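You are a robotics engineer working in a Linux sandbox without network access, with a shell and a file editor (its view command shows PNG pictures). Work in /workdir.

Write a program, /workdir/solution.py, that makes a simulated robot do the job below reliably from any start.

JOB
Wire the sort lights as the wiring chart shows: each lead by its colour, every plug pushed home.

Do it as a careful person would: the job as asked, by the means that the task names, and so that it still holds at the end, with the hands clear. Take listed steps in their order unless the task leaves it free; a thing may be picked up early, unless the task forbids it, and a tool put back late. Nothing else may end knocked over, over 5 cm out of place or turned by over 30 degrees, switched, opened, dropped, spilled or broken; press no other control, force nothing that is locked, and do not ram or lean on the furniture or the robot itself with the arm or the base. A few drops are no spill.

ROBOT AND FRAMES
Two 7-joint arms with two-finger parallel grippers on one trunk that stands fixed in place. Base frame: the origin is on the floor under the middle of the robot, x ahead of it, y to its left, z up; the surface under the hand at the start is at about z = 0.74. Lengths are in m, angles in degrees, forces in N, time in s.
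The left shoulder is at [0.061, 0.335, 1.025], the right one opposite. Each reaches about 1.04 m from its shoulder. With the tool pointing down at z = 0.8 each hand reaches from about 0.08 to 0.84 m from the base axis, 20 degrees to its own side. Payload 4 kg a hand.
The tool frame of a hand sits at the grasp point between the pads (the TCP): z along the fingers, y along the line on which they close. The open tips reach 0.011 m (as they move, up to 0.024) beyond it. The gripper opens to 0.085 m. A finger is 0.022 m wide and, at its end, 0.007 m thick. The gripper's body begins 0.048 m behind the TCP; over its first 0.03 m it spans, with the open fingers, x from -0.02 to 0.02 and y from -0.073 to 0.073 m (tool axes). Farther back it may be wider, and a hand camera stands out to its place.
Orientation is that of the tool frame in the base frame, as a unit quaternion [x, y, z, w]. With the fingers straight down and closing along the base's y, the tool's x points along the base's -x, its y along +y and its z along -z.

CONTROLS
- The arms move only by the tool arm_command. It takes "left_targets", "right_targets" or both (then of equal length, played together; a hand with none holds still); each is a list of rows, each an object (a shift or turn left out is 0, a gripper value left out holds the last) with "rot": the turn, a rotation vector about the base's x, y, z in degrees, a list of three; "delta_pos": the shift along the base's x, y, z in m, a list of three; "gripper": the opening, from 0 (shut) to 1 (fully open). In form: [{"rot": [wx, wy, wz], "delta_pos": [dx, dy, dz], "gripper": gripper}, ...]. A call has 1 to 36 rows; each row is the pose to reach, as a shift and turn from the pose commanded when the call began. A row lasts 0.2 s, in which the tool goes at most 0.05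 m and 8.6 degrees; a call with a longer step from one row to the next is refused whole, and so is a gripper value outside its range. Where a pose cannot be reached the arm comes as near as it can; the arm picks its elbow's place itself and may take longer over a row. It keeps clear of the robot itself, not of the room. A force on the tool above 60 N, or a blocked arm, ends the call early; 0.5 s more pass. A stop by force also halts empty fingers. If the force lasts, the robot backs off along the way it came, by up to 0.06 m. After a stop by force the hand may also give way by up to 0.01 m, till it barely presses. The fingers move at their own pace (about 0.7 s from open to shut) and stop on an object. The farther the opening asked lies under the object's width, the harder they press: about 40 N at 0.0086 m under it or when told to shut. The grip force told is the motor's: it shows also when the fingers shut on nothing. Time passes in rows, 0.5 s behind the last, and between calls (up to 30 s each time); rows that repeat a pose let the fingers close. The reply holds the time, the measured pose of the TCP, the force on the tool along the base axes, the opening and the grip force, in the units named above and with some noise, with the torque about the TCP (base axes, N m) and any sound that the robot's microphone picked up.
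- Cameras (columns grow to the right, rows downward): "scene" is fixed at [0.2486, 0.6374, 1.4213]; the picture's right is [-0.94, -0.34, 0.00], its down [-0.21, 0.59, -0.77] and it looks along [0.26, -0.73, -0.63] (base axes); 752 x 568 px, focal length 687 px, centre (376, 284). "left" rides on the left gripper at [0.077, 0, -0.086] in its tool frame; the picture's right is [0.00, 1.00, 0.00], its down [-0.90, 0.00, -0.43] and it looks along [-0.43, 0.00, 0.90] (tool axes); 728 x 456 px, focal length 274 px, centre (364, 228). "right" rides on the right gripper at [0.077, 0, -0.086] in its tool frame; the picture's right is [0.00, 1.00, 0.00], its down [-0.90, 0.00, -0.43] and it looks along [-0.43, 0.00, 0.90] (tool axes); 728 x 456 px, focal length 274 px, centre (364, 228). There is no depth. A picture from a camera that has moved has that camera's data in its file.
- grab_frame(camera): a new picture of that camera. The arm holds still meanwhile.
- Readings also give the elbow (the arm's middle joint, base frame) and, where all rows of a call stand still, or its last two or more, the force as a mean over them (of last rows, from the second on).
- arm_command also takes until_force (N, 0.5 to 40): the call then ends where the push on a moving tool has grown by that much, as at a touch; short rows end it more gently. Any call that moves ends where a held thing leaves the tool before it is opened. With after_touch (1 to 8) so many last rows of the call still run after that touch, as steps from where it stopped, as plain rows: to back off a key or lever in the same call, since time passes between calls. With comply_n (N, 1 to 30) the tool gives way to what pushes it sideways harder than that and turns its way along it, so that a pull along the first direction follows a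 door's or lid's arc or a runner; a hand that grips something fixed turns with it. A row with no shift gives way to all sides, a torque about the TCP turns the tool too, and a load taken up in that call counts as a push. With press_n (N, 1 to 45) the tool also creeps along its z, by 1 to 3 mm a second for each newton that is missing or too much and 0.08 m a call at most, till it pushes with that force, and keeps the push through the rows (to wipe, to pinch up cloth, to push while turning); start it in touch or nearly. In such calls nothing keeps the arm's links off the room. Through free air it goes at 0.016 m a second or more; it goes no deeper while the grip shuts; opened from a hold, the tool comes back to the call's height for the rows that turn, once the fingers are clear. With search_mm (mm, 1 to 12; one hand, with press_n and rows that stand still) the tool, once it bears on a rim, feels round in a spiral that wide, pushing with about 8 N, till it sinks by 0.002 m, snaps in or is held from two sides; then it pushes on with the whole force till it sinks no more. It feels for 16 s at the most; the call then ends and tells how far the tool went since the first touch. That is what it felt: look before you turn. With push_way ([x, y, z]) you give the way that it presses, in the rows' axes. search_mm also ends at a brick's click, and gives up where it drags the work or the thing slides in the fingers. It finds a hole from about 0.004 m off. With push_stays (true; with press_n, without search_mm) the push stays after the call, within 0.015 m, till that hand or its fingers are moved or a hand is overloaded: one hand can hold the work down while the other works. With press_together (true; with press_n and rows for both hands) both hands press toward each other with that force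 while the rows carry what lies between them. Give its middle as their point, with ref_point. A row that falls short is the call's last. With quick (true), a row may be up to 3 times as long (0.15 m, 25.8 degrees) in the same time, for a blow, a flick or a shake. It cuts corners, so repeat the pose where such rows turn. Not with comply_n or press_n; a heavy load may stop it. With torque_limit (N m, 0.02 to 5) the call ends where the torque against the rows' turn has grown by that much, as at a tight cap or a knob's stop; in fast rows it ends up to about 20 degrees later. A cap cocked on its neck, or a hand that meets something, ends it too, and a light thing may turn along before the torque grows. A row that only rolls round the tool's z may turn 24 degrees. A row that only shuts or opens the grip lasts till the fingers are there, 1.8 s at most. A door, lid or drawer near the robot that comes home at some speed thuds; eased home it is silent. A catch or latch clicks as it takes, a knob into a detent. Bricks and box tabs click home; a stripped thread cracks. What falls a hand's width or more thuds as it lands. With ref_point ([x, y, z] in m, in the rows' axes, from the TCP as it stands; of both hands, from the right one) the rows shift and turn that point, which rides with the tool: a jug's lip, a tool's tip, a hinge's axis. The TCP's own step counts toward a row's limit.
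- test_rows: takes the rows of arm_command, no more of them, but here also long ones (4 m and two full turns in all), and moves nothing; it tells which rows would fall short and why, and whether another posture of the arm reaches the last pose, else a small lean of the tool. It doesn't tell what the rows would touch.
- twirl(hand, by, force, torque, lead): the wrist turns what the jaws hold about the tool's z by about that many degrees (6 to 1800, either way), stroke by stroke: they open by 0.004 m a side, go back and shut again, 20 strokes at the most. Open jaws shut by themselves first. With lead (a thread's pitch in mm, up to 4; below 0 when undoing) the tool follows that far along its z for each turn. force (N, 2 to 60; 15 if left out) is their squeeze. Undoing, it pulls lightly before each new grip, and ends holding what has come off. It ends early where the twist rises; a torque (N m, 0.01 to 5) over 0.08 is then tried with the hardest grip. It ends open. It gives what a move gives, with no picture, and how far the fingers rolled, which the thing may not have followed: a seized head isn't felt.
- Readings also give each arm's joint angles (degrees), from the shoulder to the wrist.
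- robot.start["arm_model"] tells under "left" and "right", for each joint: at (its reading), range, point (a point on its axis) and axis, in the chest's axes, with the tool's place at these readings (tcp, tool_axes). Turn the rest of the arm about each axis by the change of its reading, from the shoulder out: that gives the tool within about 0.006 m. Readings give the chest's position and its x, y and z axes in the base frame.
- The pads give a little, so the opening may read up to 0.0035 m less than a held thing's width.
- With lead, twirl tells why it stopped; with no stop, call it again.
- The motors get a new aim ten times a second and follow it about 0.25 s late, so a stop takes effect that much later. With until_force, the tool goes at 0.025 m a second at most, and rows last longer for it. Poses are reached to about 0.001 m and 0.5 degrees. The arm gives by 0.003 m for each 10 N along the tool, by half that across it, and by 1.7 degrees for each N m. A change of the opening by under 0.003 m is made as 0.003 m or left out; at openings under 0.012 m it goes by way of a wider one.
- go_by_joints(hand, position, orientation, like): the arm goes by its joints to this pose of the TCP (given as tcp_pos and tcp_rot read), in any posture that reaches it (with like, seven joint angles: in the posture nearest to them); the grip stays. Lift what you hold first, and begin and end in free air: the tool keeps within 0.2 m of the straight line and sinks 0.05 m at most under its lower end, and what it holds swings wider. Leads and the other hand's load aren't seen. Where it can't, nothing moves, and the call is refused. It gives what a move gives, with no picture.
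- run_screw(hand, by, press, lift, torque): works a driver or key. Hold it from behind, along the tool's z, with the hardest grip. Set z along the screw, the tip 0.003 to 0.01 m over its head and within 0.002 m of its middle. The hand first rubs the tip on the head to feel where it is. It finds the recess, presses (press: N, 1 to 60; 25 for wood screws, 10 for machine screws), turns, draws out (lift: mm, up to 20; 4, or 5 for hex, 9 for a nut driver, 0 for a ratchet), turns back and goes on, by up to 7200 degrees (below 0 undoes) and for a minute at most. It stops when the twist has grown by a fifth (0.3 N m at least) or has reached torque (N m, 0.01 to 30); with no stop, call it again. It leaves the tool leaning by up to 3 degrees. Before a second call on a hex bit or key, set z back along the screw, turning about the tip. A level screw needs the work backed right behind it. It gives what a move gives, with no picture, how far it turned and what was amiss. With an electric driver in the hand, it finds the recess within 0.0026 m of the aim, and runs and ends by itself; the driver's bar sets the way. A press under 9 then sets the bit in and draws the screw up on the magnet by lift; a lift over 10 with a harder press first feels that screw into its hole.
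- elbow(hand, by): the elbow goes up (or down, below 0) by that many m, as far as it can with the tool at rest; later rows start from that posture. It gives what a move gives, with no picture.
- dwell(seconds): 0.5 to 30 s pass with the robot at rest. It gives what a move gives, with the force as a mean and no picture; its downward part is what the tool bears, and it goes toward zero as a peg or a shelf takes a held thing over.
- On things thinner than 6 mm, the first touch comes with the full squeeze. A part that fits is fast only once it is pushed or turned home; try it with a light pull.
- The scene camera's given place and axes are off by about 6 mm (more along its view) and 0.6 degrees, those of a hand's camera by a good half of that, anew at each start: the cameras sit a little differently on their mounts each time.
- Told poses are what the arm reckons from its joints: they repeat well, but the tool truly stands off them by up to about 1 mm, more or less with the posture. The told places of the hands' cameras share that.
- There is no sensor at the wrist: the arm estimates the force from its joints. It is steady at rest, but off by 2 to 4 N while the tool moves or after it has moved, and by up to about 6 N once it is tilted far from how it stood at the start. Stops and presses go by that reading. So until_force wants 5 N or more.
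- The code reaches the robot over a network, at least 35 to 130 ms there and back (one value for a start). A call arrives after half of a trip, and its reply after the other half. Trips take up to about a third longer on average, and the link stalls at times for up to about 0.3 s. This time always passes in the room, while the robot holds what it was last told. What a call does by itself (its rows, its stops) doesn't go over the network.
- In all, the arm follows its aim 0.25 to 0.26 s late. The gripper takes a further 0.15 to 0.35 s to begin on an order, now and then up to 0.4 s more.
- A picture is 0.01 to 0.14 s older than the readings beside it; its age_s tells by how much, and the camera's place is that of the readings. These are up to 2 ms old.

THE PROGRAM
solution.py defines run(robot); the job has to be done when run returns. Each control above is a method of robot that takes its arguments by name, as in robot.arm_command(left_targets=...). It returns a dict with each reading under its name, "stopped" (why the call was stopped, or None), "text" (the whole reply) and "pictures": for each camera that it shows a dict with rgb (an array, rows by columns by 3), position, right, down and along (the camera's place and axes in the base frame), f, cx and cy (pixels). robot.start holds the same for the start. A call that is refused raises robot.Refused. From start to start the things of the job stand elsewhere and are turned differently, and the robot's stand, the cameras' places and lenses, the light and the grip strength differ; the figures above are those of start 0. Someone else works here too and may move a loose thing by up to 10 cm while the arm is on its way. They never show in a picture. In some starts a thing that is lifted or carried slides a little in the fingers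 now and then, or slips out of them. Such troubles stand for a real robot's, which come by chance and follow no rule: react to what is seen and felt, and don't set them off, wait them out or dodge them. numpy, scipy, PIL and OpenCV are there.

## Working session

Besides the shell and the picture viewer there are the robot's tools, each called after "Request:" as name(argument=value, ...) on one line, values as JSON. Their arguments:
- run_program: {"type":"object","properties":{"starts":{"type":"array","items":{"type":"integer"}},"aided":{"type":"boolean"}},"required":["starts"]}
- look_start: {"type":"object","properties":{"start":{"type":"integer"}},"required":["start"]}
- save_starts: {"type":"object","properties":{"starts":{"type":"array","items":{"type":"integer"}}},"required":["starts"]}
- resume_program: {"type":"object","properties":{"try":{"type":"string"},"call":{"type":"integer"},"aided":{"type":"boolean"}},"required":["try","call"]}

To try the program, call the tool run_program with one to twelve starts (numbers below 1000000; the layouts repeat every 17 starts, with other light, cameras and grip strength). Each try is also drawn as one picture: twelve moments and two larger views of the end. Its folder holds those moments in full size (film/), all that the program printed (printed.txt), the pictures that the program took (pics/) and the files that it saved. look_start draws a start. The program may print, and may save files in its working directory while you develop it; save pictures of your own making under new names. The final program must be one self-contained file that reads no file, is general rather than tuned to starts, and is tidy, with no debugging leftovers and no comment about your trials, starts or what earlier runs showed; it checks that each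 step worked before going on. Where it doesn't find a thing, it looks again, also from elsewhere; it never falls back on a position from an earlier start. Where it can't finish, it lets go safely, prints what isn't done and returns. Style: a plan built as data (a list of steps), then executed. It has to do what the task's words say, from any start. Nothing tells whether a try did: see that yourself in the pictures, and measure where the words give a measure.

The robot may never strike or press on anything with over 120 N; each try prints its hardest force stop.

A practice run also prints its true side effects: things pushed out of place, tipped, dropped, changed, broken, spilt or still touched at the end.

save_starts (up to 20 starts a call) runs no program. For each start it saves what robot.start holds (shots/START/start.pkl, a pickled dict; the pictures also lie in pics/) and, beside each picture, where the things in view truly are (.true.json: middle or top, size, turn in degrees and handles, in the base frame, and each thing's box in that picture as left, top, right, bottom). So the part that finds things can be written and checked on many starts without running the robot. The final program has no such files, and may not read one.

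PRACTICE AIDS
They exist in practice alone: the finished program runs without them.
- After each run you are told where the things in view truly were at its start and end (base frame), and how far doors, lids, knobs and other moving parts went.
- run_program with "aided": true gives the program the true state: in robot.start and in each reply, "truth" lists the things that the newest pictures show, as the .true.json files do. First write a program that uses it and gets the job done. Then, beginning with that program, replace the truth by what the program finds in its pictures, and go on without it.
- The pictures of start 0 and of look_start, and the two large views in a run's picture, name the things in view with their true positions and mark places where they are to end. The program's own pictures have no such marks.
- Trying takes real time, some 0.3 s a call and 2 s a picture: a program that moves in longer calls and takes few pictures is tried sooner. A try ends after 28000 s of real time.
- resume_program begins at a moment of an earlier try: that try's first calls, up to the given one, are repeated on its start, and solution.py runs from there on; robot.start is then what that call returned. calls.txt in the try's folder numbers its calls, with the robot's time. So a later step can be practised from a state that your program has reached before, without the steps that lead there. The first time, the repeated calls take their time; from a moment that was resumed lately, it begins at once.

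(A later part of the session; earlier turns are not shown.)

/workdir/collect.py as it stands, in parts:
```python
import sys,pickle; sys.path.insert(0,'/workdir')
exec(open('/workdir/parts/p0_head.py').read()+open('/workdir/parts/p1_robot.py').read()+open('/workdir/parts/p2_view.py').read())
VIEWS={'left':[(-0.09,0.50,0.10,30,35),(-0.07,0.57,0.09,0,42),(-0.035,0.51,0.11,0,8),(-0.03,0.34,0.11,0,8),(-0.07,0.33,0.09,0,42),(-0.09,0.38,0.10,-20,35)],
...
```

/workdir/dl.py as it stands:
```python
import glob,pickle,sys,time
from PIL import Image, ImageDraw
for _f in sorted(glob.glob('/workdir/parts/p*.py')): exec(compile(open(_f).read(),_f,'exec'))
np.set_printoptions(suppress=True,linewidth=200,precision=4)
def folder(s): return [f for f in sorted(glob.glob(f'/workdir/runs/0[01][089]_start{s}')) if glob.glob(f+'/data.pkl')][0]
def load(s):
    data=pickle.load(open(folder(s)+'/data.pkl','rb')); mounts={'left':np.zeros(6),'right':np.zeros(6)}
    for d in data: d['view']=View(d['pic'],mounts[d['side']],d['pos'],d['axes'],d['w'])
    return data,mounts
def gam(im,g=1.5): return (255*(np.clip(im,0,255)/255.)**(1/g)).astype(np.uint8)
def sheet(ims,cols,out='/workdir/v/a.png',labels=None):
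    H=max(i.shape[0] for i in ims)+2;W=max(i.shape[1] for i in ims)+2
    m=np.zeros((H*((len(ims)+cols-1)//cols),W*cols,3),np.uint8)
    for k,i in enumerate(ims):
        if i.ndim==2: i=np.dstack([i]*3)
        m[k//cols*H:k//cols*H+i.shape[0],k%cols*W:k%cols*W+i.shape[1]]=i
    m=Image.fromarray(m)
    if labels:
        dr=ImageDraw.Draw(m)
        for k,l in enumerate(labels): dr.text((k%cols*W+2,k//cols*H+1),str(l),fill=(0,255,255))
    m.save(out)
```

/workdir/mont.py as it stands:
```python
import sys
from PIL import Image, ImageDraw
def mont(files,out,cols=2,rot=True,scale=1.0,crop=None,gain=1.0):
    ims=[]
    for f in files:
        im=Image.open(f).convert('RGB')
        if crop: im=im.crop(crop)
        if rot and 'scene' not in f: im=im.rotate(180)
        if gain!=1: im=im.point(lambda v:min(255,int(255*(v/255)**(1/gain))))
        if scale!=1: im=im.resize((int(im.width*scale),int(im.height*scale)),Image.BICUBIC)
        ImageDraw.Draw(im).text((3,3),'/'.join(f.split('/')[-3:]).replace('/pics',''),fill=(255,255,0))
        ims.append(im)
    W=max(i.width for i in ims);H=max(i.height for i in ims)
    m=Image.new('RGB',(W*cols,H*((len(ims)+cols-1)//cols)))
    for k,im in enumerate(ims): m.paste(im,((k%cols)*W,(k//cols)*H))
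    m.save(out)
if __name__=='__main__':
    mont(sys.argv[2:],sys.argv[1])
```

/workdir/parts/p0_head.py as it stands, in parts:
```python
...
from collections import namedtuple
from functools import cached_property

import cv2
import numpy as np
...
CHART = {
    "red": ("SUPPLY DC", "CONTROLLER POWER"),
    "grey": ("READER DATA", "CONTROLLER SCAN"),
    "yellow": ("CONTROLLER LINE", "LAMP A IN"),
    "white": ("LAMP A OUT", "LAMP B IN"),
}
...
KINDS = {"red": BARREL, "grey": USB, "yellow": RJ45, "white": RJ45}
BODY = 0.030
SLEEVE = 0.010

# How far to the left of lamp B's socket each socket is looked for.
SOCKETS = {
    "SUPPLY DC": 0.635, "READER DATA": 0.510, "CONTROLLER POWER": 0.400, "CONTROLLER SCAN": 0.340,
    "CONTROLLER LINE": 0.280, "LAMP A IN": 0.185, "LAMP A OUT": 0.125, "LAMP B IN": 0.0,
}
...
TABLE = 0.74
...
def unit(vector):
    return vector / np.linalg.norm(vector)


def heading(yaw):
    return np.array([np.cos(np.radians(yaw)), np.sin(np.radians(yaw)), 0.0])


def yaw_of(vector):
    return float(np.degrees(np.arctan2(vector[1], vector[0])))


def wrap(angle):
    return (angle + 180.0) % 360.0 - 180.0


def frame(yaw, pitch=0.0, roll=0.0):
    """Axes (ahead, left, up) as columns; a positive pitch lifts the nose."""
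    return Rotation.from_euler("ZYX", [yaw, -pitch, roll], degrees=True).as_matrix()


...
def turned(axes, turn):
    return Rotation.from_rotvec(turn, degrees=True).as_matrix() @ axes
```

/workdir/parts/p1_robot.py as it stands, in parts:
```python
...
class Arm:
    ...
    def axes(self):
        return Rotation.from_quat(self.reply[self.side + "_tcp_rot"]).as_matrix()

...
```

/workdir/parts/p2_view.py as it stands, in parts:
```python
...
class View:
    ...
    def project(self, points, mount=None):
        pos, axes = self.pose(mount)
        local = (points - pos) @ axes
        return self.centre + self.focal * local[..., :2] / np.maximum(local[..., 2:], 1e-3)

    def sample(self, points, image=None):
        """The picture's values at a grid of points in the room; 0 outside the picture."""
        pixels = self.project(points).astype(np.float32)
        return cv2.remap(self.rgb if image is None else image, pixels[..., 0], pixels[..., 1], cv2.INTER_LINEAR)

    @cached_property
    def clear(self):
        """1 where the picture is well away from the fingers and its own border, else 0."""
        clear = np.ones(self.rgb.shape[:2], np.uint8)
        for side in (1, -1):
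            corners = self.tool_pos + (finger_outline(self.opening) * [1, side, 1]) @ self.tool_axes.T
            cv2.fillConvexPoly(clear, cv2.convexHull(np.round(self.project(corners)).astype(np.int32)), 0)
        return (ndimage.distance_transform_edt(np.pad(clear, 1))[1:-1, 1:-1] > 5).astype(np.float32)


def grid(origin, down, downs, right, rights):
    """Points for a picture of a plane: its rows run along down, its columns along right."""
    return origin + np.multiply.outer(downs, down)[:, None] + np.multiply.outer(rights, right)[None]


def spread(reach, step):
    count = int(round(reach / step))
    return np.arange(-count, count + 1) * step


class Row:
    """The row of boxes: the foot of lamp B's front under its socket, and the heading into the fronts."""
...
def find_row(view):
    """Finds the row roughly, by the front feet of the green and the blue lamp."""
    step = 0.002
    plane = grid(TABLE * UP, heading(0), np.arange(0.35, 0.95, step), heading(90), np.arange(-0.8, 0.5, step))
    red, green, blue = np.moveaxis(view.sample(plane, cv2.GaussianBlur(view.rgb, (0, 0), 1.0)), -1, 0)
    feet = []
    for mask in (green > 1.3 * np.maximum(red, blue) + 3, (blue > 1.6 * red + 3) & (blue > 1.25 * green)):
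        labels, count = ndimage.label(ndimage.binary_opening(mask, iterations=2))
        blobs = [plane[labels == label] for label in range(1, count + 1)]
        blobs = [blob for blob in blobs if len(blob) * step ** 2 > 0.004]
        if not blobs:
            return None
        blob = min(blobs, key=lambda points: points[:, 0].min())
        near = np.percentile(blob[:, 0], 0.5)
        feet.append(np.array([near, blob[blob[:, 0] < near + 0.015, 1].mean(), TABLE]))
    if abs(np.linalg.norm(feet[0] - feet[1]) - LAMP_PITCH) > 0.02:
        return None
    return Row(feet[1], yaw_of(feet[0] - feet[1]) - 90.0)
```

View /workdir/v/a.png

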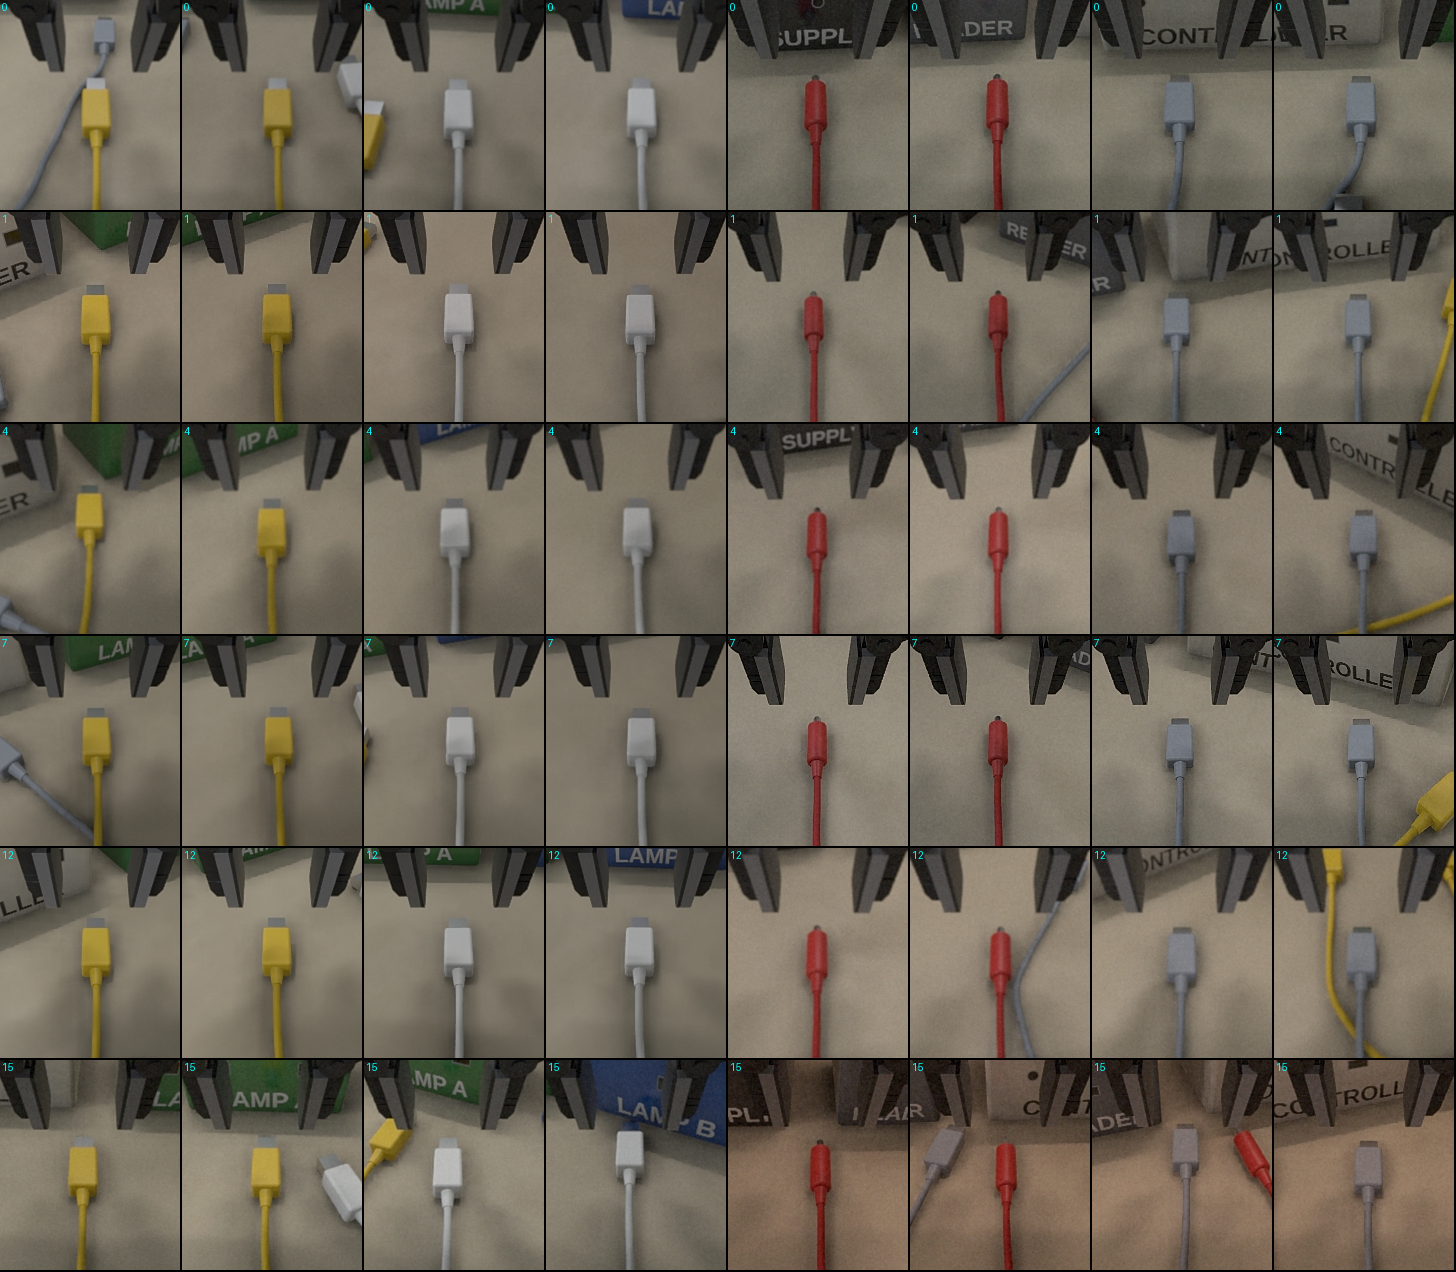

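```bash
cd /workdir; python t4.py $(seq 0 16) > v/t4.txt; grep -v diff v/t4.txt | sed -E 's/\[[0-9, ]+\] rms/rms/; s/ +/ /g' | cut -c1-120
cat > t7.py <<'E'
from dl import *
import collections
st=collections.defaultdict(list)
for s in range(17):
    data,mounts=load(s); cal=pickle.load(open(f'v/cal{s}.pkl','rb'))
    for k in mounts: mounts[k][:]=cal[k][0]
    for d in data:
        if d['tag']!='hover': continue
        v=d['view']
        t=min((t for t in d['truth'] if 'plug' in t['name']),key=lambda t:np.linalg.norm(np.array(t['centre'])[:2]-d['pos'][:2]))
        c=t['name'].split()[0]; k=KINDS[c]; y=t['yaw']+90; C=np.r_[t['centre'][:2],TABLE+k.height]
        top=v.sample(grid(C,heading(y),spread(0.008,0.001),heading(y+90),spread(0.003,0.001))).reshape(-1,3).mean(0)
        tab=np.median(v.sample(grid(np.r_[C[:2],TABLE]-0.02*heading(y),heading(y),spread(0.03,0.002),heading(y+90),spread(0.04,0.002))).reshape(-1,3),0)
        st[c].append(np.log(top/tab))
for c,a in st.items():
    a=np.array(a); f=np.c_[a.mean(1),a[:,0]-a[:,1],a[:,2]-a[:,1]]
    print(c,np.exp(a.mean(0)),f.mean(0),f.std(0),f.min(0),f.max(0))
E
python t7.py
```

```text
0 right 24 27 rms 0.43 max 0.96 [ 3.5 2.8 -2. ] [ 0.24 0.19 -0.23] [ 0.6502 -0.3439 0.7404] 0.19 1.4s
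0 left 15 24 rms 0.31 max 0.65 [-0.7 -1.7 12.1] [ 0.24 -0.11 -0.12] [ 0.6485 -0.3454 0.7391] -0.13 1.0s
1 right 23 27 rms 0.28 max 0.56 [ 2. -2.1 0.4] [0.08 0.22 0.2 ] [ 0.6505 -0.3457 0.7403] -0.04 1.2s
1 left 27 27 rms 0.35 max 0.83 [ -2.5 1.1 -10.9] [ 0.17 -0.21 0.5 ] [ 0.65 -0.3451 0.7403] -0.06 1.2s
2 right 23 26 rms 0.19 max 0.40 [-3.5 2.2 2.7] [0.08 0.21 0.03] [ 0.6993 -0.3962 0.7405] -0.01 1.2s
2 left 28 28 rms 0.33 max 0.63 [ 0.2 -1.9 -1.7] [ 0.1 -0.39 0.12] [ 0.7001 -0.3957 0.7401] -0.0 1.2s
3 right 27 27 rms 0.28 max 0.60 [ 0.4 1.5 -6.3] [-0.03 0.06 0.14] [ 0.6992 -0.2455 0.7405] 0.01 1.1s
3 left 25 27 rms 0.47 max 0.92 [-1.7 -0.1 0.2] [-0.05 -0.08 -0.34] [ 0.6976 -0.2461 0.7406] -0.23 1.1s
4 right 26 28 rms 0.28 max 0.56 [-0.2 -1.8 -3.4] [-0.24 0.18 0.33] [ 0.6489 -0.3455 0.7403] 0.01 1.1s
4 left 24 27 rms 0.18 max 0.38 [-1.7 3.3 -1.7] [0.07 0.59 0.33] [ 0.6504 -0.3455 0.74 ] 0.0 1.0s
5 right 22 26 rms 0.31 max 0.60 [0.2 1.1 4.4] [-0.11 -0.03 -0.04] [ 0.6987 -0.3949 0.7406] 0.02 1.2s
5 left 25 27 rms 0.60 max 1.53 [-1. -0.7 -0.8] [-0.15 0.41 0.06] [ 0.6993 -0.3956 0.7391] 0.0 1.3s
6 right 22 26 rms 0.54 max 1.41 [-1.7 -2.1 2.2] [ 0.13 -0.08 0.04] [ 0.6499 -0.3466 0.7404] 0.19 1.1s
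6 left 24 27 rms 0.55 max 1.64 [-1.3 5.7 -7.5] [ 0.17 -0.09 -0.11] [ 0.6511 -0.3453 0.7398] -0.03 1.5s
7 right 23 26 rms 0.38 max 0.70 [ 2.3 -2.9 -5.4] [0.21 0.3 0.06] [ 0.6494 -0.3446 0.7405] 0.18 1.2s
7 left 22 26 rms 0.74 max 1.89 [ -1. 0.4 -10.1] [-0.19 0.09 0.09] [ 0.6486 -0.3457 0.7405] -0.11 1.6s
8 right 22 26 rms 0.22 max 0.41 [-0.1 -4.5 -0.6] [ 0.06 0.05 -0.01] [ 0.6502 -0.3457 0.7406] 0.13 1.0s
8 left 21 25 rms 0.20 max 0.54 [ 0.9 0.7 -1.9] [0.11 0.15 0.11] [ 0.6508 -0.3447 0.7402] 0.09 0.9s
9 right 22 26 rms 0.22 max 0.44 [-0.9 3.7 8.6] [ 0.37 0.18 -0.05] [ 0.6491 -0.3469 0.7404] -0.1 1.1s
9 left 26 27 rms 0.30 max 0.53 [ 1.3 -0.4 -1.7] [-0.18 0.21 0.06] [ 0.6505 -0.3445 0.7398] 0.09 1.2s
10 right 27 27 rms 0.21 max 0.45 [ 0.5 1.1 -4.3] [-0.21 0.09 -0.25] [ 0.6482 -0.3457 0.7409] 0.02 1.2s
10 left 27 28 rms 0.39 max 0.88 [ 3.4 -0.1 -2.8] [-0.06 -0.03 -0.06] [ 0.651 -0.3429 0.7394] 0.12 1.2s
11 right 22 26 rms 0.63 max 1.79 [-0.6 -1.5 5.1] [ 0.25 -0.48 -0.29] [ 0.6497 -0.3438 0.7405] -0.05 1.2s
11 left 27 26 rms 0.70 max 1.86 [-0.2 -1. -9.9] [ 0.39 -0.5 0.03] [ 0.6492 -0.3463 0.7402] -0.02 1.5s
12 right 24 27 rms 0.64 max 1.61 [ 1.5 -4.6 -1.7] [-0.09 0.17 0.04] [ 0.6493 -0.3447 0.7404] 0.01 1.3s
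12 left 22 26 rms 0.65 max 1.85 [-2.1 -0.4 7. ] [-0.02 0.14 -0.24] [ 0.648 -0.347 0.74 ] -0.11 1.3s
13 right 23 26 rms 0.75 max 2.09 [3.6 2.3 4.4] [ 0.05 -0.34 -0.46] [ 0.7004 -0.3956 0.7404] 0.06 1.1s
13 left 28 28 rms 0.57 max 1.36 [ 0.1 2.1 -1. ] [ 0.19 -0.16 0.1 ] [ 0.7011 -0.3927 0.7401] 0.14 1.5s
14 right 28 28 rms 0.96 max 2.31 [-3.4 -0.1 -4.1] [-0.19 0.35 -0.48] [ 0.7003 -0.2956 0.7402] 0.36 2.1s
14 left 20 25 rms 0.34 max 1.15 [3.1 3.7 3.5] [-0.31 0.26 0.05] [ 0.6984 -0.2951 0.7401] -0.19 1.0s
15 right 26 27 rms 0.24 max 0.47 [-3.4 0.3 -0.2] [-0.21 -0.18 -0.26] [ 0.6989 -0.3956 0.7402] 0.0 1.1s
15 left 25 25 rms 0.35 max 0.60 [1.7 0.4 0.2] [ 0.22 0.13 -0.12] [ 0.6993 -0.3962 0.7403] -0.07 1.1s
16 right 25 28 rms 0.29 max 0.53 [-1.7 -1.3 -2.1] [ 0.2 -0.22 0.07] [ 0.601 -0.2939 0.7403] 0.18 1.1s
16 left 19 25 rms 0.45 max 0.91 [-3.3 -0.3 5.8] [ 0.1 0.02 -0.08] [ 0.5987 -0.2954 0.7396] -0.07 1.0s
yellow [1.4601 1.3127 0.5238] [ 0.0013  0.1064 -0.9188] [0.071  0.0059 0.1158] [-0.1318  0.0919 -1.1158] [ 0.1225  0.1163 -0.6948]
white [1.407  1.5158 1.7697] [ 0.4427 -0.0745  0.1549] [0.0435 0.0032 0.0059] [ 0.3636 -0.0802  0.1452] [ 0.5338 -0.0644  0.1701]
red [1.0312 0.3406 0.3797] [-0.6715  1.1078  0.1087] [0.0498 0.0535 0.0159] [-0.8228  1.0066  0.065 ] [-0.5708  1.2134  0.137 ]
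grey [0.9263 1.0284 1.2775] [ 0.0654 -0.1046  0.2169] [0.0388 0.009  0.0058] [-0.0442 -0.1308  0.2048] [ 0.1281 -0.0928  0.2276]
```

```bash
cd /workdir
for r in 003 004 005 006 007; do echo $r $(ls runs/${r}_start0/pics | grep png | grep -v ^000 | tr '\n' ' '); done; cat ex.py | head -70
```

```text
003 023_left.png 028_left.png 032_left.png 053_left.png 058_left.png
004 036_left.png 039_left.png 043_left.png
005 073_left.png 084_left.png 087_left.png
006 006_left.png 011_left.png 013_left.png 016_left.png 067_left.png 084_left.png 089_left.png 094_right.png 098_right.png 101_right.png 104_right.png 155_right.png 189_right.png 193_right.png
007 147_right.png 152_right.png 159_right.png 165_right.png
import numpy as np
from scipy.spatial.transform import Rotation as Rot
def tool(yaw, tilt):
    return Rot.from_euler('z', yaw, degrees=True)*Rot.from_euler('y', -tilt, degrees=True)*Rot.from_quat([0,1,0,0])
KNOWN={'stopped','text','clock','truth','pictures','chest position','chest axes','arm_model'}
class Ex:
    def __init__(s,robot): s.robot=robot; s.r=robot.start; s.truth=robot.start.get('truth')
    def pos(s,h): return np.array(s.r[h+'_tcp_pos'])
    def rot(s,h): return Rot.from_quat(s.r[h+'_tcp_rot'])
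    def show(s,h,tag=''):
        r=s.r
        extra=[l for l in r['text'].split('\n') if not l.startswith(('left_','right_','clock','chest','left joints','right joints'))]
        e=(s.rot(h)*tool(0,0).inv()).as_euler('ZYX',degrees=True).round(1)
        print(tag,r['clock'],r[h+'_tcp_pos'],e,'F',r[h+'_wrist_force'],'T',r[h+'_torque'],'w',r[h+'_gripper_width'],r[h+'_grip_force'],'el',r[h+'_elbow'],r['stopped'] or '',extra or '')
    def cmd(s,h,rows,tag='',**k):
        s.r=s.robot.arm_command(**{h+'_targets':rows},**k); s.show(h,tag)
    def move(s,h,p,R=None,g=None,step=0.04,tag='',**k):
        d=np.array(p)-s.pos(h); w=np.zeros(3) if R is None else (R*s.rot(h).inv()).as_rotvec(degrees=True)
        n=int(max(1,np.ceil(np.linalg.norm(d)/step),np.ceil(np.linalg.norm(w)/7)))
        rows=[{'delta_pos':list(d*i/n),'rot':list(w*i/n)} for i in range(1,n+1)]
        if g is not None:
            for x in rows: x['gripper']=g
        s.cmd(h,rows,tag,**k)
    def shift(s,h,d,n=1,tag='',**k):
        s.cmd(h,[{'delta_pos':list(np.array(d)*i/n)} for i in range(1,n+1)],tag,**k)
    def grip(s,h,g): s.cmd(h,[{'gripper':g}],'grip')
    def pic(s,h):
        r=s.robot.grab_frame(camera=h); s.truth=r.get('truth'); return r['pictures'][h]
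    def tr(s,name):
        for t in s.truth or []:
            if t['name']==name: print('   ',t['name'],t['centre'],t.get('yaw'),t.get('tilt'),t.get('foot_top_z'))
    def pick(s,h,c,yaw,tilt=15,back=0.003,zt=0.7671):
        hd=np.array([np.cos(np.radians(yaw)),np.sin(np.radians(yaw)),0])
        p=np.array([c[0],c[1],zt])-hd*(back+(zt-c[2])*np.tan(np.radians(tilt)))
        s.move(h,p+[0,0,0.05],tool(yaw,tilt),0.45,tag='above'); s.pic(h)
        s.move(h,p+[0,0,0.005],tool(yaw,tilt)); s.move(h,p,tool(yaw,tilt),tag='down')
        s.grip(h,0); s.pic(h)
        return (np.array(c)-s.pos(h)), s.rot(h)
    def push(s,h,hd,step=0.0015,n=60,fmax=48,gain=1.0,after=0):
        p0=s.pos(h); R0=s.rot(h); hd=np.array(hd,float); snapped=None
        for i in range(n):
            d=p0-s.pos(h); d=(d-hd*(d@hd))*gain+hd*step
            w=(R0*s.rot(h).inv()).as_rotvec(degrees=True)*gain
            s.cmd(h,[{'delta_pos':list(d),'rot':list(w)}],'push')
            if 'heard' in s.r['text'] and snapped is None: snapped=i
            if snapped is not None and i>=snapped+after: break
            if -np.dot(s.r[h+'_wrist_force'],hd)>fmax: break
```

```bash
cd /workdir; python - <<'E'
from mont import *
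P='runs/006_start0/pics/'
mont([P+f for f in ['013_left.png','016_left.png','067_left.png','084_left.png','098_right.png','101_right.png','104_right.png','155_right.png','189_right.png']]+['runs/007_start0/pics/'+f for f in ['147_right.png','159_right.png','165_right.png']],'v/a.png',4,crop=(274,130,454,350),scale=2,gain=1.4)
E
```

```text
(no output)
```

View /workdir/v/a.png

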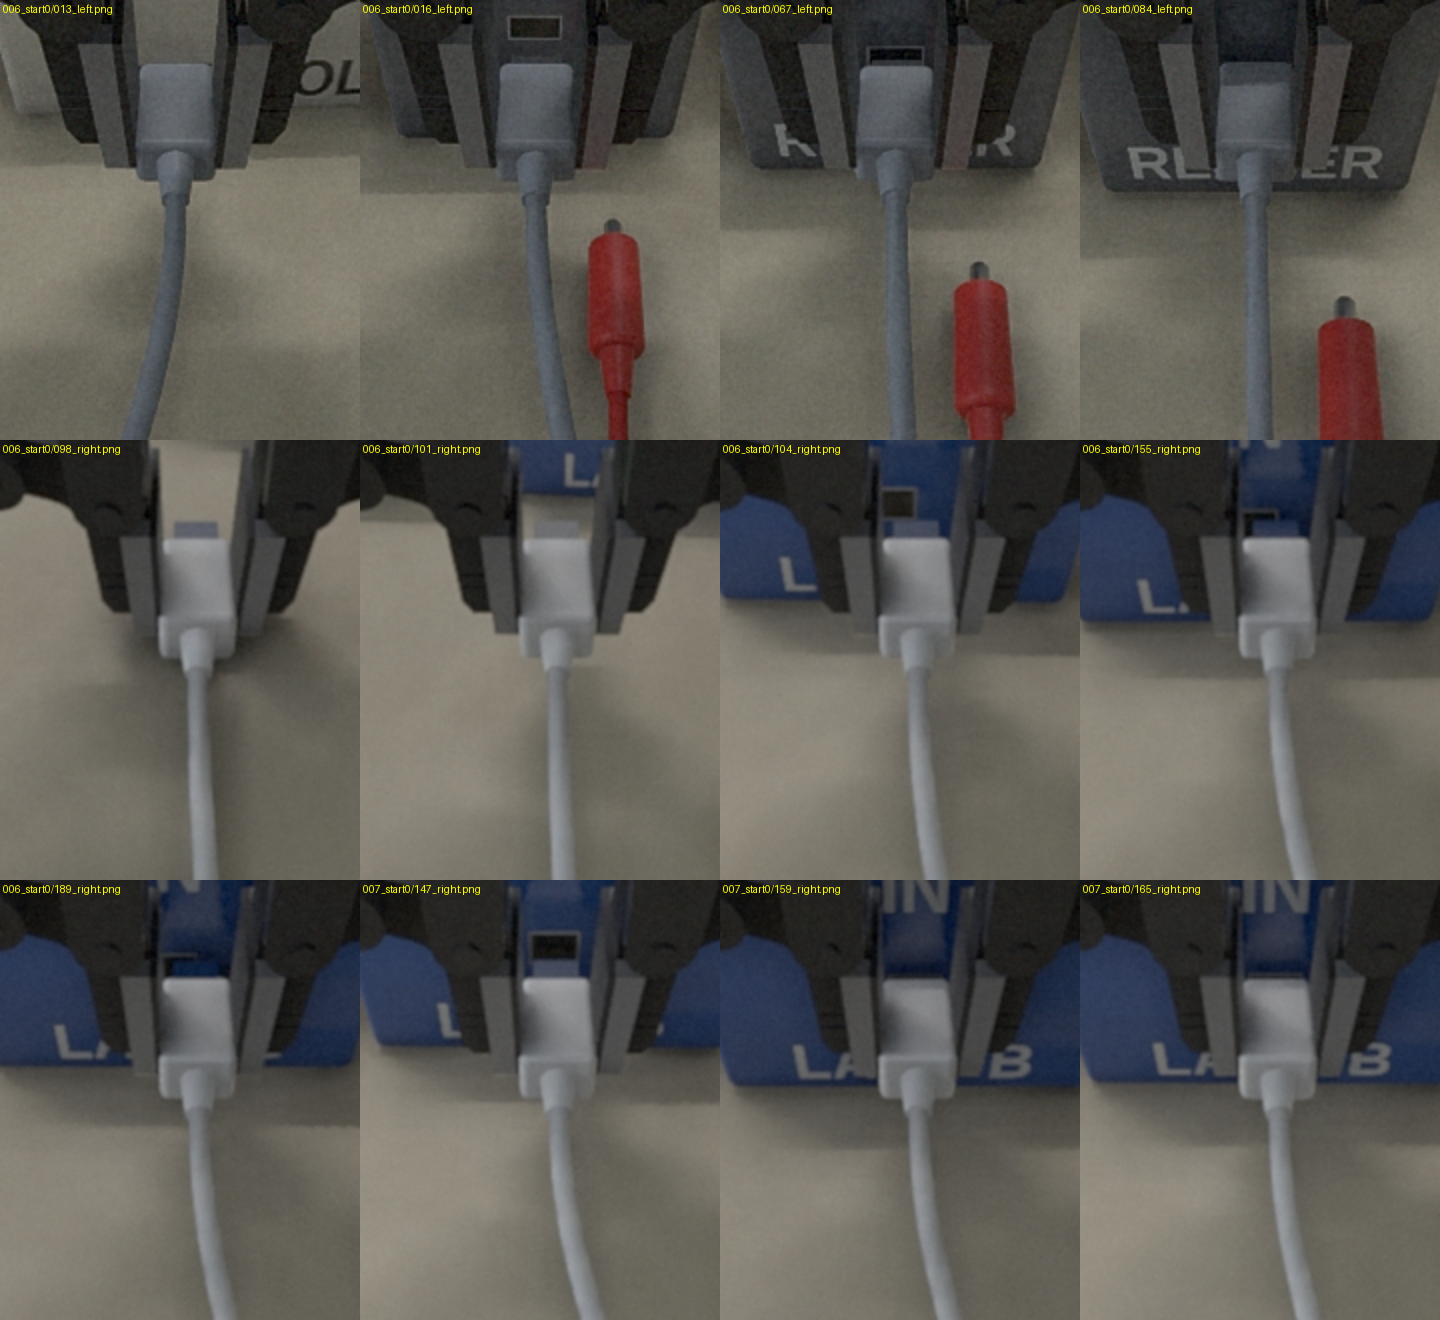

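```bash
cd /workdir; cat > parts/p4_plugs.py <<'E'


# ---------------------------------------------------------------------------------------------------
# Finding the plugs
# ---------------------------------------------------------------------------------------------------

MAP_STEP = 0.001

# A plug: the middle of its body, and its axes (nose, left, up).
Plug = namedtuple("Plug", "colour centre axes")


def lying(colour, place, yaw):
    return Plug(colour, np.r_[place[:2], TABLE + KINDS[colour].height / 2], frame(yaw))


def hue(rgb):
    """Colour apart from brightness."""
    return rgb / (rgb.mean(axis=-1, keepdims=True) + 0.02) - 1.0


def plug_parts(kind):
    """Points on a plug's body, and on its sleeve with the start of the lead, in the plug's frame."""
    angles = np.radians(np.arange(7.5, 360, 15))
    circle = np.column_stack([np.zeros_like(angles), np.cos(angles), np.sin(angles)])
    edge = 0.0012
    core = 0 if kind.is_round else np.sign(circle) * [0, kind.width / 2 - edge, kind.height / 2 - edge]
    radius = kind.width / 2 if kind.is_round else edge
    body = [core + circle * (radius - edge * (1 - np.cos(angle))) + [end * (BODY / 2 - edge * (1 - np.sin(angle))), 0, 0]
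            for end in (1, -1) for angle in np.radians([0, 45, 90])]
    tail = [circle * radius - [BODY / 2 + back, 0, 0] for radius, back in ((0.0036, 0.0), (0.0022, SLEEVE + 0.004))]
    return np.vstack(body), np.vstack(tail)


def outline(view, plug):
    """Points on the plug's outline as the view sees it (in the plug's frame), and their outward directions."""
    parts = plug_parts(KINDS[plug.colour])
    pixels = [view.project(plug.centre + part @ plug.axes.T).astype(np.float32) for part in parts]
    hulls = [cv2.convexHull(part, returnPoints=False).ravel() for part in pixels]
    points, normals = [], []
    for own, other in ((0, 1), (1, 0)):
        corners, shown, rival = parts[own][hulls[own]], pixels[own][hulls[own]], pixels[other][hulls[other]]
        length = np.r_[0, np.cumsum(np.linalg.norm(np.roll(shown, -1, 0) - shown, axis=1))]
        for place in np.interp(np.arange(0, length[-1], length[-1] / (90, 40)[own]), length, np.arange(len(length))):
            first, second, share = int(place), (int(place) + 1) % len(shown), place % 1
            along = unit(shown[second] - shown[first])
            point = corners[first] + share * (corners[second] - corners[first])
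            pixel = shown[first] + share * (shown[second] - shown[first])
            is_open_end = own == 1 and point[0] < -BODY / 2 - SLEEVE
            if not is_open_end and cv2.pointPolygonTest(rival, (float(pixel[0]), float(pixel[1])), True) < -1:
                points.append(point)
                normals.append([along[1], -along[0]])
    return np.array(points), np.array(normals)


def contrasts(view, image, plug, border, moves, gap):
    """The image inside the outline less that outside, for each move (shift and turn in the plug's frame)."""
    points, normals = border
    turns = Rotation.from_rotvec(moves[:, 3:], degrees=True).as_matrix()
    pixels = view.project(plug.centre + (points @ turns.transpose(0, 2, 1) + moves[:, None, :3]) @ plug.axes.T)
    inside, outside = (cv2.remap(image, (pixels + side * gap * normals).astype(np.float32), None, cv2.INTER_LINEAR,
                                 borderMode=cv2.BORDER_REPLICATE) for side in (-1, 1))
    return inside - outside


def fit(view, plug, freedoms, reaches, tint=None):
    """Moves the plug within its freedoms onto the edges of a tint's patch, else of the picture: (plug, score)."""
    image = view.smooth if tint is None else tint
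    steps = np.array(list(product(np.linspace(-1, 1, 7), repeat=len(freedoms)))) @ freedoms
    for reach in reaches:
        moves = steps * reach
        blur = 0.3 * np.abs(moves[:, :3]).max() * view.focal / np.linalg.norm(plug.centre - view.told_pos)
        contrast = contrasts(view, image, plug, outline(view, plug), moves, max(blur, 1.2))
        if tint is None:
            contrast = np.sqrt(np.linalg.norm(contrast, axis=-1))
        scores = contrast.mean(axis=1)
        move = moves[scores.argmax()]
        plug = Plug(plug.colour, plug.centre + plug.axes @ move[:3], plug.axes @ turned(np.eye(3), move[3:]))
    return plug, scores.max()


ON_TABLE = np.diag([0.001, 0.001, 0.001, 3.0, 3.0, 3.0])[[0, 1, 5]]


class Scene:
    """A view of the table before the boxes, its colours taken relative to the table's own."""

    def __init__(self, view, row):
        self.view, self.row = view, row
        area = grid(row.foot, row.ahead, np.arange(-0.25, -0.02, 0.004), row.left, np.arange(-0.1, 0.75, 0.004))
        self.table = np.median(view.sample(area)[view.sample(area, view.clear) > 0.99], axis=0)
        self.hues = hue(view.smooth / self.table)
        self.tints = {}

    def tint(self, colour):
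        """For each pixel, how far (0 to 1) its hue goes from the table's to that of the lead."""
        if colour not in self.tints:
            aim = hue(np.array(SHADES[colour]))
            share = self.hues @ aim / (aim @ aim)
            astray = np.linalg.norm(self.hues - share[..., None] * aim, axis=-1) / np.linalg.norm(aim)
            self.tints[colour] = (np.clip(share, 0, 1) * np.exp(-(astray / 0.5) ** 4)).astype(np.float32)
        return self.tints[colour]

    def colour_of(self, plug):
        """The lead whose shade is nearest to that of the plug's top."""
        ahead, left, up = plug.axes.T
        top = grid(plug.centre + up * KINDS[plug.colour].height / 2,
                   ahead, spread(0.009, MAP_STEP), left, spread(0.003, MAP_STEP))
        around = grid(plug.centre, ahead, spread(0.03, 0.002), left, spread(0.04, 0.002))
        bare = np.linalg.norm(self.view.sample(around, self.hues), axis=-1) < 0.08
        table = np.median(self.view.sample(around)[bare], axis=0) if bare.sum() > 50 else self.table
        shade = np.log(np.median(self.view.sample(top), axis=(0, 1)) / table + 0.01)
        return min(SHADES, key=lambda colour: np.linalg.norm(shade - np.log(SHADES[colour])))

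    def loose_plugs(self, colour):
        """The plugs of that colour which lie on the table, the clearest first."""
        view, tint = self.view, self.tint(colour)
        plane = grid(self.row.point(0, 0, KINDS[colour].height / 2), self.row.ahead,
                     np.arange(-0.30, -0.004, MAP_STEP), self.row.left, np.arange(-0.24, 0.88, MAP_STEP))
        depth = ndimage.distance_transform_edt(view.sample(plane, tint * view.clear) > 0.5) * MAP_STEP
        stout = (depth > 0.0045) & (ndimage.maximum_filter(depth, 31) < 0.017)
        bulk = ndimage.gaussian_filter(depth * stout, 4)
        found = []
        for place in plane[stout & (bulk == ndimage.maximum_filter(bulk, 13))]:
            guesses = [fit(view, lying(colour, place, yaw), ON_TABLE, (6,), tint) for yaw in range(0, 360, 30)]
            guesses = sorted(guesses, key=lambda guess: -guess[1])[:3]
            plug = max((fit(view, plug, ON_TABLE, (3, 1.5), tint) for plug, _ in guesses), key=lambda best: best[1])[0]
            found.append((self.match(plug), plug))
        plugs = []
        for score, plug in sorted(found, key=lambda pair: -pair[0]):
            if (score > 0.45 and self.colour_of(plug) == colour
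                    and all(np.linalg.norm(plug.centre - other.centre) > 0.012 for other in plugs)):
                plugs.append(plug)
        return plugs

    def match(self, plug):
        """How well (0 to 1) the plug's outline encloses its tint."""
        gap = max(2.0, 0.0015 * self.view.focal / np.linalg.norm(plug.centre - self.view.told_pos))
        return contrasts(self.view, self.tint(plug.colour), plug, outline(self.view, plug), np.zeros((1, 6)), gap).mean()
E
python - <<'E'
s=open('/workdir/parts/p2_view.py').read()
s=s.replace("""    @cached_property
    def clear""","""    @cached_property
    def smooth(self):
        return cv2.GaussianBlur(self.rgb, (0, 0), 0.8)

    @cached_property
    def clear""").replace("view.sample(plane, cv2.GaussianBlur(view.rgb, (0, 0), 1.0))","view.sample(plane, view.smooth)")
open('/workdir/parts/p2_view.py','w').write(s)
s=open('/workdir/parts/p0_head.py').read()
s=s.replace("from functools import cached_property\n","from functools import cached_property\nfrom itertools import product\n")
s=s.replace("SLEEVE = 0.010\n","""SLEEVE = 0.010

# The leads' colours (red, green, blue) as multiples of the table's.
SHADES = {"red": (1.03, 0.34, 0.38), "grey": (0.93, 1.03, 1.28), "yellow": (1.46, 1.31, 0.52),
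          "white": (1.41, 1.52, 1.77)}
""")
open('/workdir/parts/p0_head.py','w').write(s)
E
cat > t8.py <<'E'
from dl import *
import collections
st=collections.defaultdict(list)
for s in map(int,sys.argv[2:]):
    data,mounts=load(s); cal=pickle.load(open(f'v/cal{s}.pkl','rb'))
    for k in mounts: mounts[k][:]=cal[k][0]
    T={(t['name'],tuple(t['centre'])):t for d in data for t in d['truth'] if 'plug' in t['name']}.values()
    for i,d in enumerate(data):
        if d['tag']!=sys.argv[1]: continue
        v=d['view']; row=Row(*cal[d['side']][1:3]); sc=Scene(v,row); t0=time.time()
        for c in CHART:
            if d['tag']=='hover' and c!=min(T,key=lambda t:np.linalg.norm(np.array(t['centre'])[:2]-d['pos'][:2]))['name'].split()[0]: continue
            P=sc.loose_plugs(c); TT=[t for t in T if t['name'].startswith(c)]
            for p in P:
                t=min(TT,key=lambda t:np.linalg.norm(t['centre']-p.centre)); y=t['yaw']+90
                e=np.r_[((p.centre-t['centre'])@frame(y))[:2]*1e3,wrap(yaw_of(p.axes[:,0])-y)]
                if d['tag']=='hover' and np.linalg.norm(p.centre-d['pos'])>0.09 and np.abs(e).max()<12: continue
                p2=fit(v,p,ON_TABLE,(1,0.4))[0]
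                e2=np.r_[((p2.centre-t['centre'])@frame(y))[:2]*1e3,wrap(yaw_of(p2.axes[:,0])-y)]
                if np.abs(e[:2]).max()>6 or abs(e[2])>12: print('BAD',s,i,c,e.round(1),'%.2f'%sc.match(p),p.centre,v.project(p.centre).round())
                else: st[c].append(np.r_[e,e2,sc.match(p)])
            for t in TT:
                C=np.array(t['centre']); pts=grid(C,heading(0),spread(.02,.01),heading(90),spread(.02,.01))
                if v.sample(pts,v.clear).min()>.99 and np.linalg.norm(C-v.told_pos)<(0.52 if d['tag']=='over' else 0.2) and not any(np.linalg.norm(p.centre-C)<0.008 for p in P): print('MISS',s,i,c,C,v.project(C).round())
print('time',time.time()-t0)
for c,a in st.items():
    a=np.array(a); print(c,len(a),'mean',a.mean(0).round(2),'\n   std',a.std(0).round(2),'max',np.abs(a).max(0).round(1),'min score %.2f'%a[:,-1].min())
E
time python t8.py over 0 1 4 7 12 15
```

```text
BAD 12 1 white [-8.5 -4.5 -0.5] 0.46 [ 0.5417 -0.2388  0.747 ] [ 29. 172.]
BAD 15 1 yellow [ -5.8  -1.9 179.5] 0.54 [ 0.6333 -0.2471  0.747 ] [ 68. 226.]
BAD 15 1 white [-10.3  -2.9  -0.5] 0.50 [ 0.6177 -0.2987  0.747 ] [ 31. 218.]
time 1.492192268371582
red 22 mean [ 0.74  0.14  0.36  0.66 -0.12  0.43  0.81] 
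   std [0.95 1.44 1.04 1.05 1.16 0.88 0.06] max [2.4 3.3 2.5 2.3 2.3 2.5 0.9] min score 0.72
grey 24 mean [2.26 0.61 0.75 1.34 0.14 0.87 0.76] 
   std [1.33 1.99 2.81 0.98 1.45 2.85 0.05] max [4.8 3.7 6.5 3.4 2.4 8.4 0.8] min score 0.62
yellow 23 mean [-1.35  0.01 -0.15 -0.66 -0.14 -1.23  0.78] 
   std [1.82 1.1  1.16 1.37 1.12 1.57 0.08] max [3.7 2.6 2.5 2.7 2.3 3.7 0.9] min score 0.59
white 17 mean [-0.69 -0.35 -0.74 -0.35 -0.3  -0.84  0.69] 
   std [1.22 1.04 0.99 0.92 1.04 1.08 0.07] max [3.1 2.9 2.  1.7 2.6 3.  0.8] min score 0.54
real	0m40.329s
user	0m40.365s
sys	0m0.196s
```

```bash
cd /workdir; (python t8.py hover $(seq 0 16) > v/h.txt &  python t8.py over 2 3 5 6 8 9 10 11 13 14 16 > v/o.txt; wait); cat v/h.txt v/o.txt
```

```text
BAD 12 11 white [  2.3   0.6 178.5] 0.60 [ 0.5562 -0.3333  0.747 ] [360. 225.]
BAD 16 10 white [ 8.7  0.9 -4. ] 0.61 [ 0.3813 -0.1741  0.747 ] [369. 229.]
MISS 16 10 white [ 0.374 -0.179  0.747] [367. 219.]
BAD 16 11 white [  -0.1    1.  -179.5] 0.59 [ 0.4204 -0.2661  0.747 ] [369. 219.]
time 0.17347192764282227
yellow 34 mean [-1.52 -0.3   0.09 -1.23 -0.11  0.28  0.91] 
   std [0.86 0.95 0.67 0.84 0.93 0.36 0.03] max [3.1 2.5 1.5 2.8 2.4 1.1 0.9] min score 0.82
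white 31 mean [-1.36 -0.34  0.29 -1.38 -0.34  0.25  0.71] 
   std [0.89 0.94 0.72 0.88 0.94 0.37 0.05] max [2.7 2.3 1.5 2.6 2.1 1.3 0.8] min score 0.60
red 34 mean [ 0.96 -0.02 -0.32  1.   -0.06 -0.13  0.95] 
   std [0.82 1.18 0.6  0.81 1.15 0.3  0.02] max [2.8 3.  1.5 3.1 3.1 0.6 1. ] min score 0.90
grey 33 mean [ 0.81  0.16 -0.23  0.3   0.5   1.45  0.77] 
   std [0.7  0.88 0.43 0.74 1.   1.17 0.02] max [2.2 2.1 1.  1.9 2.7 3.4 0.8] min score 0.71
BAD 2 1 white [ -1.8   0.5 172. ] 0.63 [ 0.6401 -0.3607  0.747 ] [ 11. 231.]
BAD 5 0 red [-95.9   0.4  -9.5] 0.52 [0.4047 0.112  0.7465] [622.  66.]
BAD 6 1 white [-7.6 -0.7 -1.5] 0.50 [ 0.5866 -0.3174  0.747 ] [ 15. 198.]
BAD 11 1 white [ -4.9  -4.1 173.5] 0.63 [ 0.508 -0.279  0.747] [  9. 159.]
BAD 14 0 white [11.6 -1.2 -3. ] 0.71 [ 0.6684 -0.2493  0.747 ] [337. 240.]
MISS 14 0 white [ 0.658 -0.244  0.747] [340. 235.]
time 0.7347056865692139
red 36 mean [-0.13  0.21 -0.1  -0.16 -0.06  0.11  0.83] 
   std [1.03 1.29 0.73 1.07 1.39 0.67 0.05] max [3.5 3.8 1.5 3.2 4.8 1.5 0.9] min score 0.70
grey 44 mean [1.68 0.46 0.9  0.63 0.29 2.44 0.75] 
   std [1.07 1.49 2.9  1.4  1.65 2.48 0.06] max [ 3.5  3.6  8.   4.3  4.1 10.2  0.8] min score 0.62
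yellow 44 mean [-2.11 -0.07 -0.32 -1.61  0.07  0.11  0.8 ] 
   std [1.18 1.54 1.62 0.85 1.58 1.21 0.07] max [5.  3.5 3.5 3.7 3.5 3.3 0.9] min score 0.63
white 26 mean [-1.24 -0.48 -0.1  -1.19 -0.42 -0.62  0.75] 
   std [1.79 1.32 0.82 1.57 1.27 0.75 0.03] max [5.  2.6 3.  4.  2.6 2.5 0.8] min score 0.70/workdir/parts/p4_plugs.py:112: RuntimeWarning: invalid value encountered in divide
  shade = np.log(np.median(self.view.sample(top), axis=(0, 1)) / table + 0.01)
```

```bash
cd /workdir; cat > t9.py <<'E'
from dl import *
ims=[];lab=[]
for s in map(int,sys.argv[1:]):
    data,mounts=load(s); cal=pickle.load(open(f'v/cal{s}.pkl','rb'))
    for k in mounts: mounts[k][:]=cal[k][0]
    for d in [d for d in data if d['tag']=='hover'][::2]:
        v=d['view']
        t=min((t for t in d['truth'] if 'plug' in t['name']),key=lambda t:np.linalg.norm(np.array(t['centre'])[:2]-d['pos'][:2]))
        if s==int(sys.argv[1]): print(t)
        p=lying(t['name'].split()[0],np.array(t['centre']),t['yaw']+90); p=fit(v,p,ON_TABLE,(2,1,.4))[0]
        c=v.project(p.centre).round().astype(int); o=c-[28,55]; K=5
        im=cv2.resize(gam(v.rgb[o[1]:o[1]+100,o[0]:o[0]+56],1.3),None,fx=K,fy=K,interpolation=cv2.INTER_CUBIC)
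        for q in v.project(p.centre+outline(v,p)[0]@p.axes.T): cv2.circle(im,tuple(((q-o+.5)*K).astype(int)),1,(0,255,0),-1)
        ims.append(im[::-1,::-1]); lab.append(f"{((p.centre-t['centre'])@p.axes*1e3).round(1)}")
sheet(ims,4,labels=lab)
E
python t9.py 7 1
```

```text
{'name': 'yellow plug', 'centre': [0.574, -0.116, 0.747], 'size': [0.017, 0.014, 0.053], 'yaw': -115.0, 'tilt': 90, 'foot_top_z': [0.74, 0.754]}
{'name': 'white plug', 'centre': [0.535, -0.269, 0.747], 'size': [0.017, 0.014, 0.053], 'yaw': -107.0, 'tilt': 90, 'foot_top_z': [0.74, 0.754]}
{'name': 'red plug', 'centre': [0.453, 0.292, 0.746], 'size': [0.013, 0.013, 0.05], 'yaw': -55.0, 'tilt': 90, 'foot_top_z': [0.74, 0.753]}
{'name': 'grey plug', 'centre': [0.545, 0.044, 0.745], 'size': [0.017, 0.011, 0.049], 'yaw': -66.0, 'tilt': 90, 'foot_top_z': [0.74, 0.751]}
```

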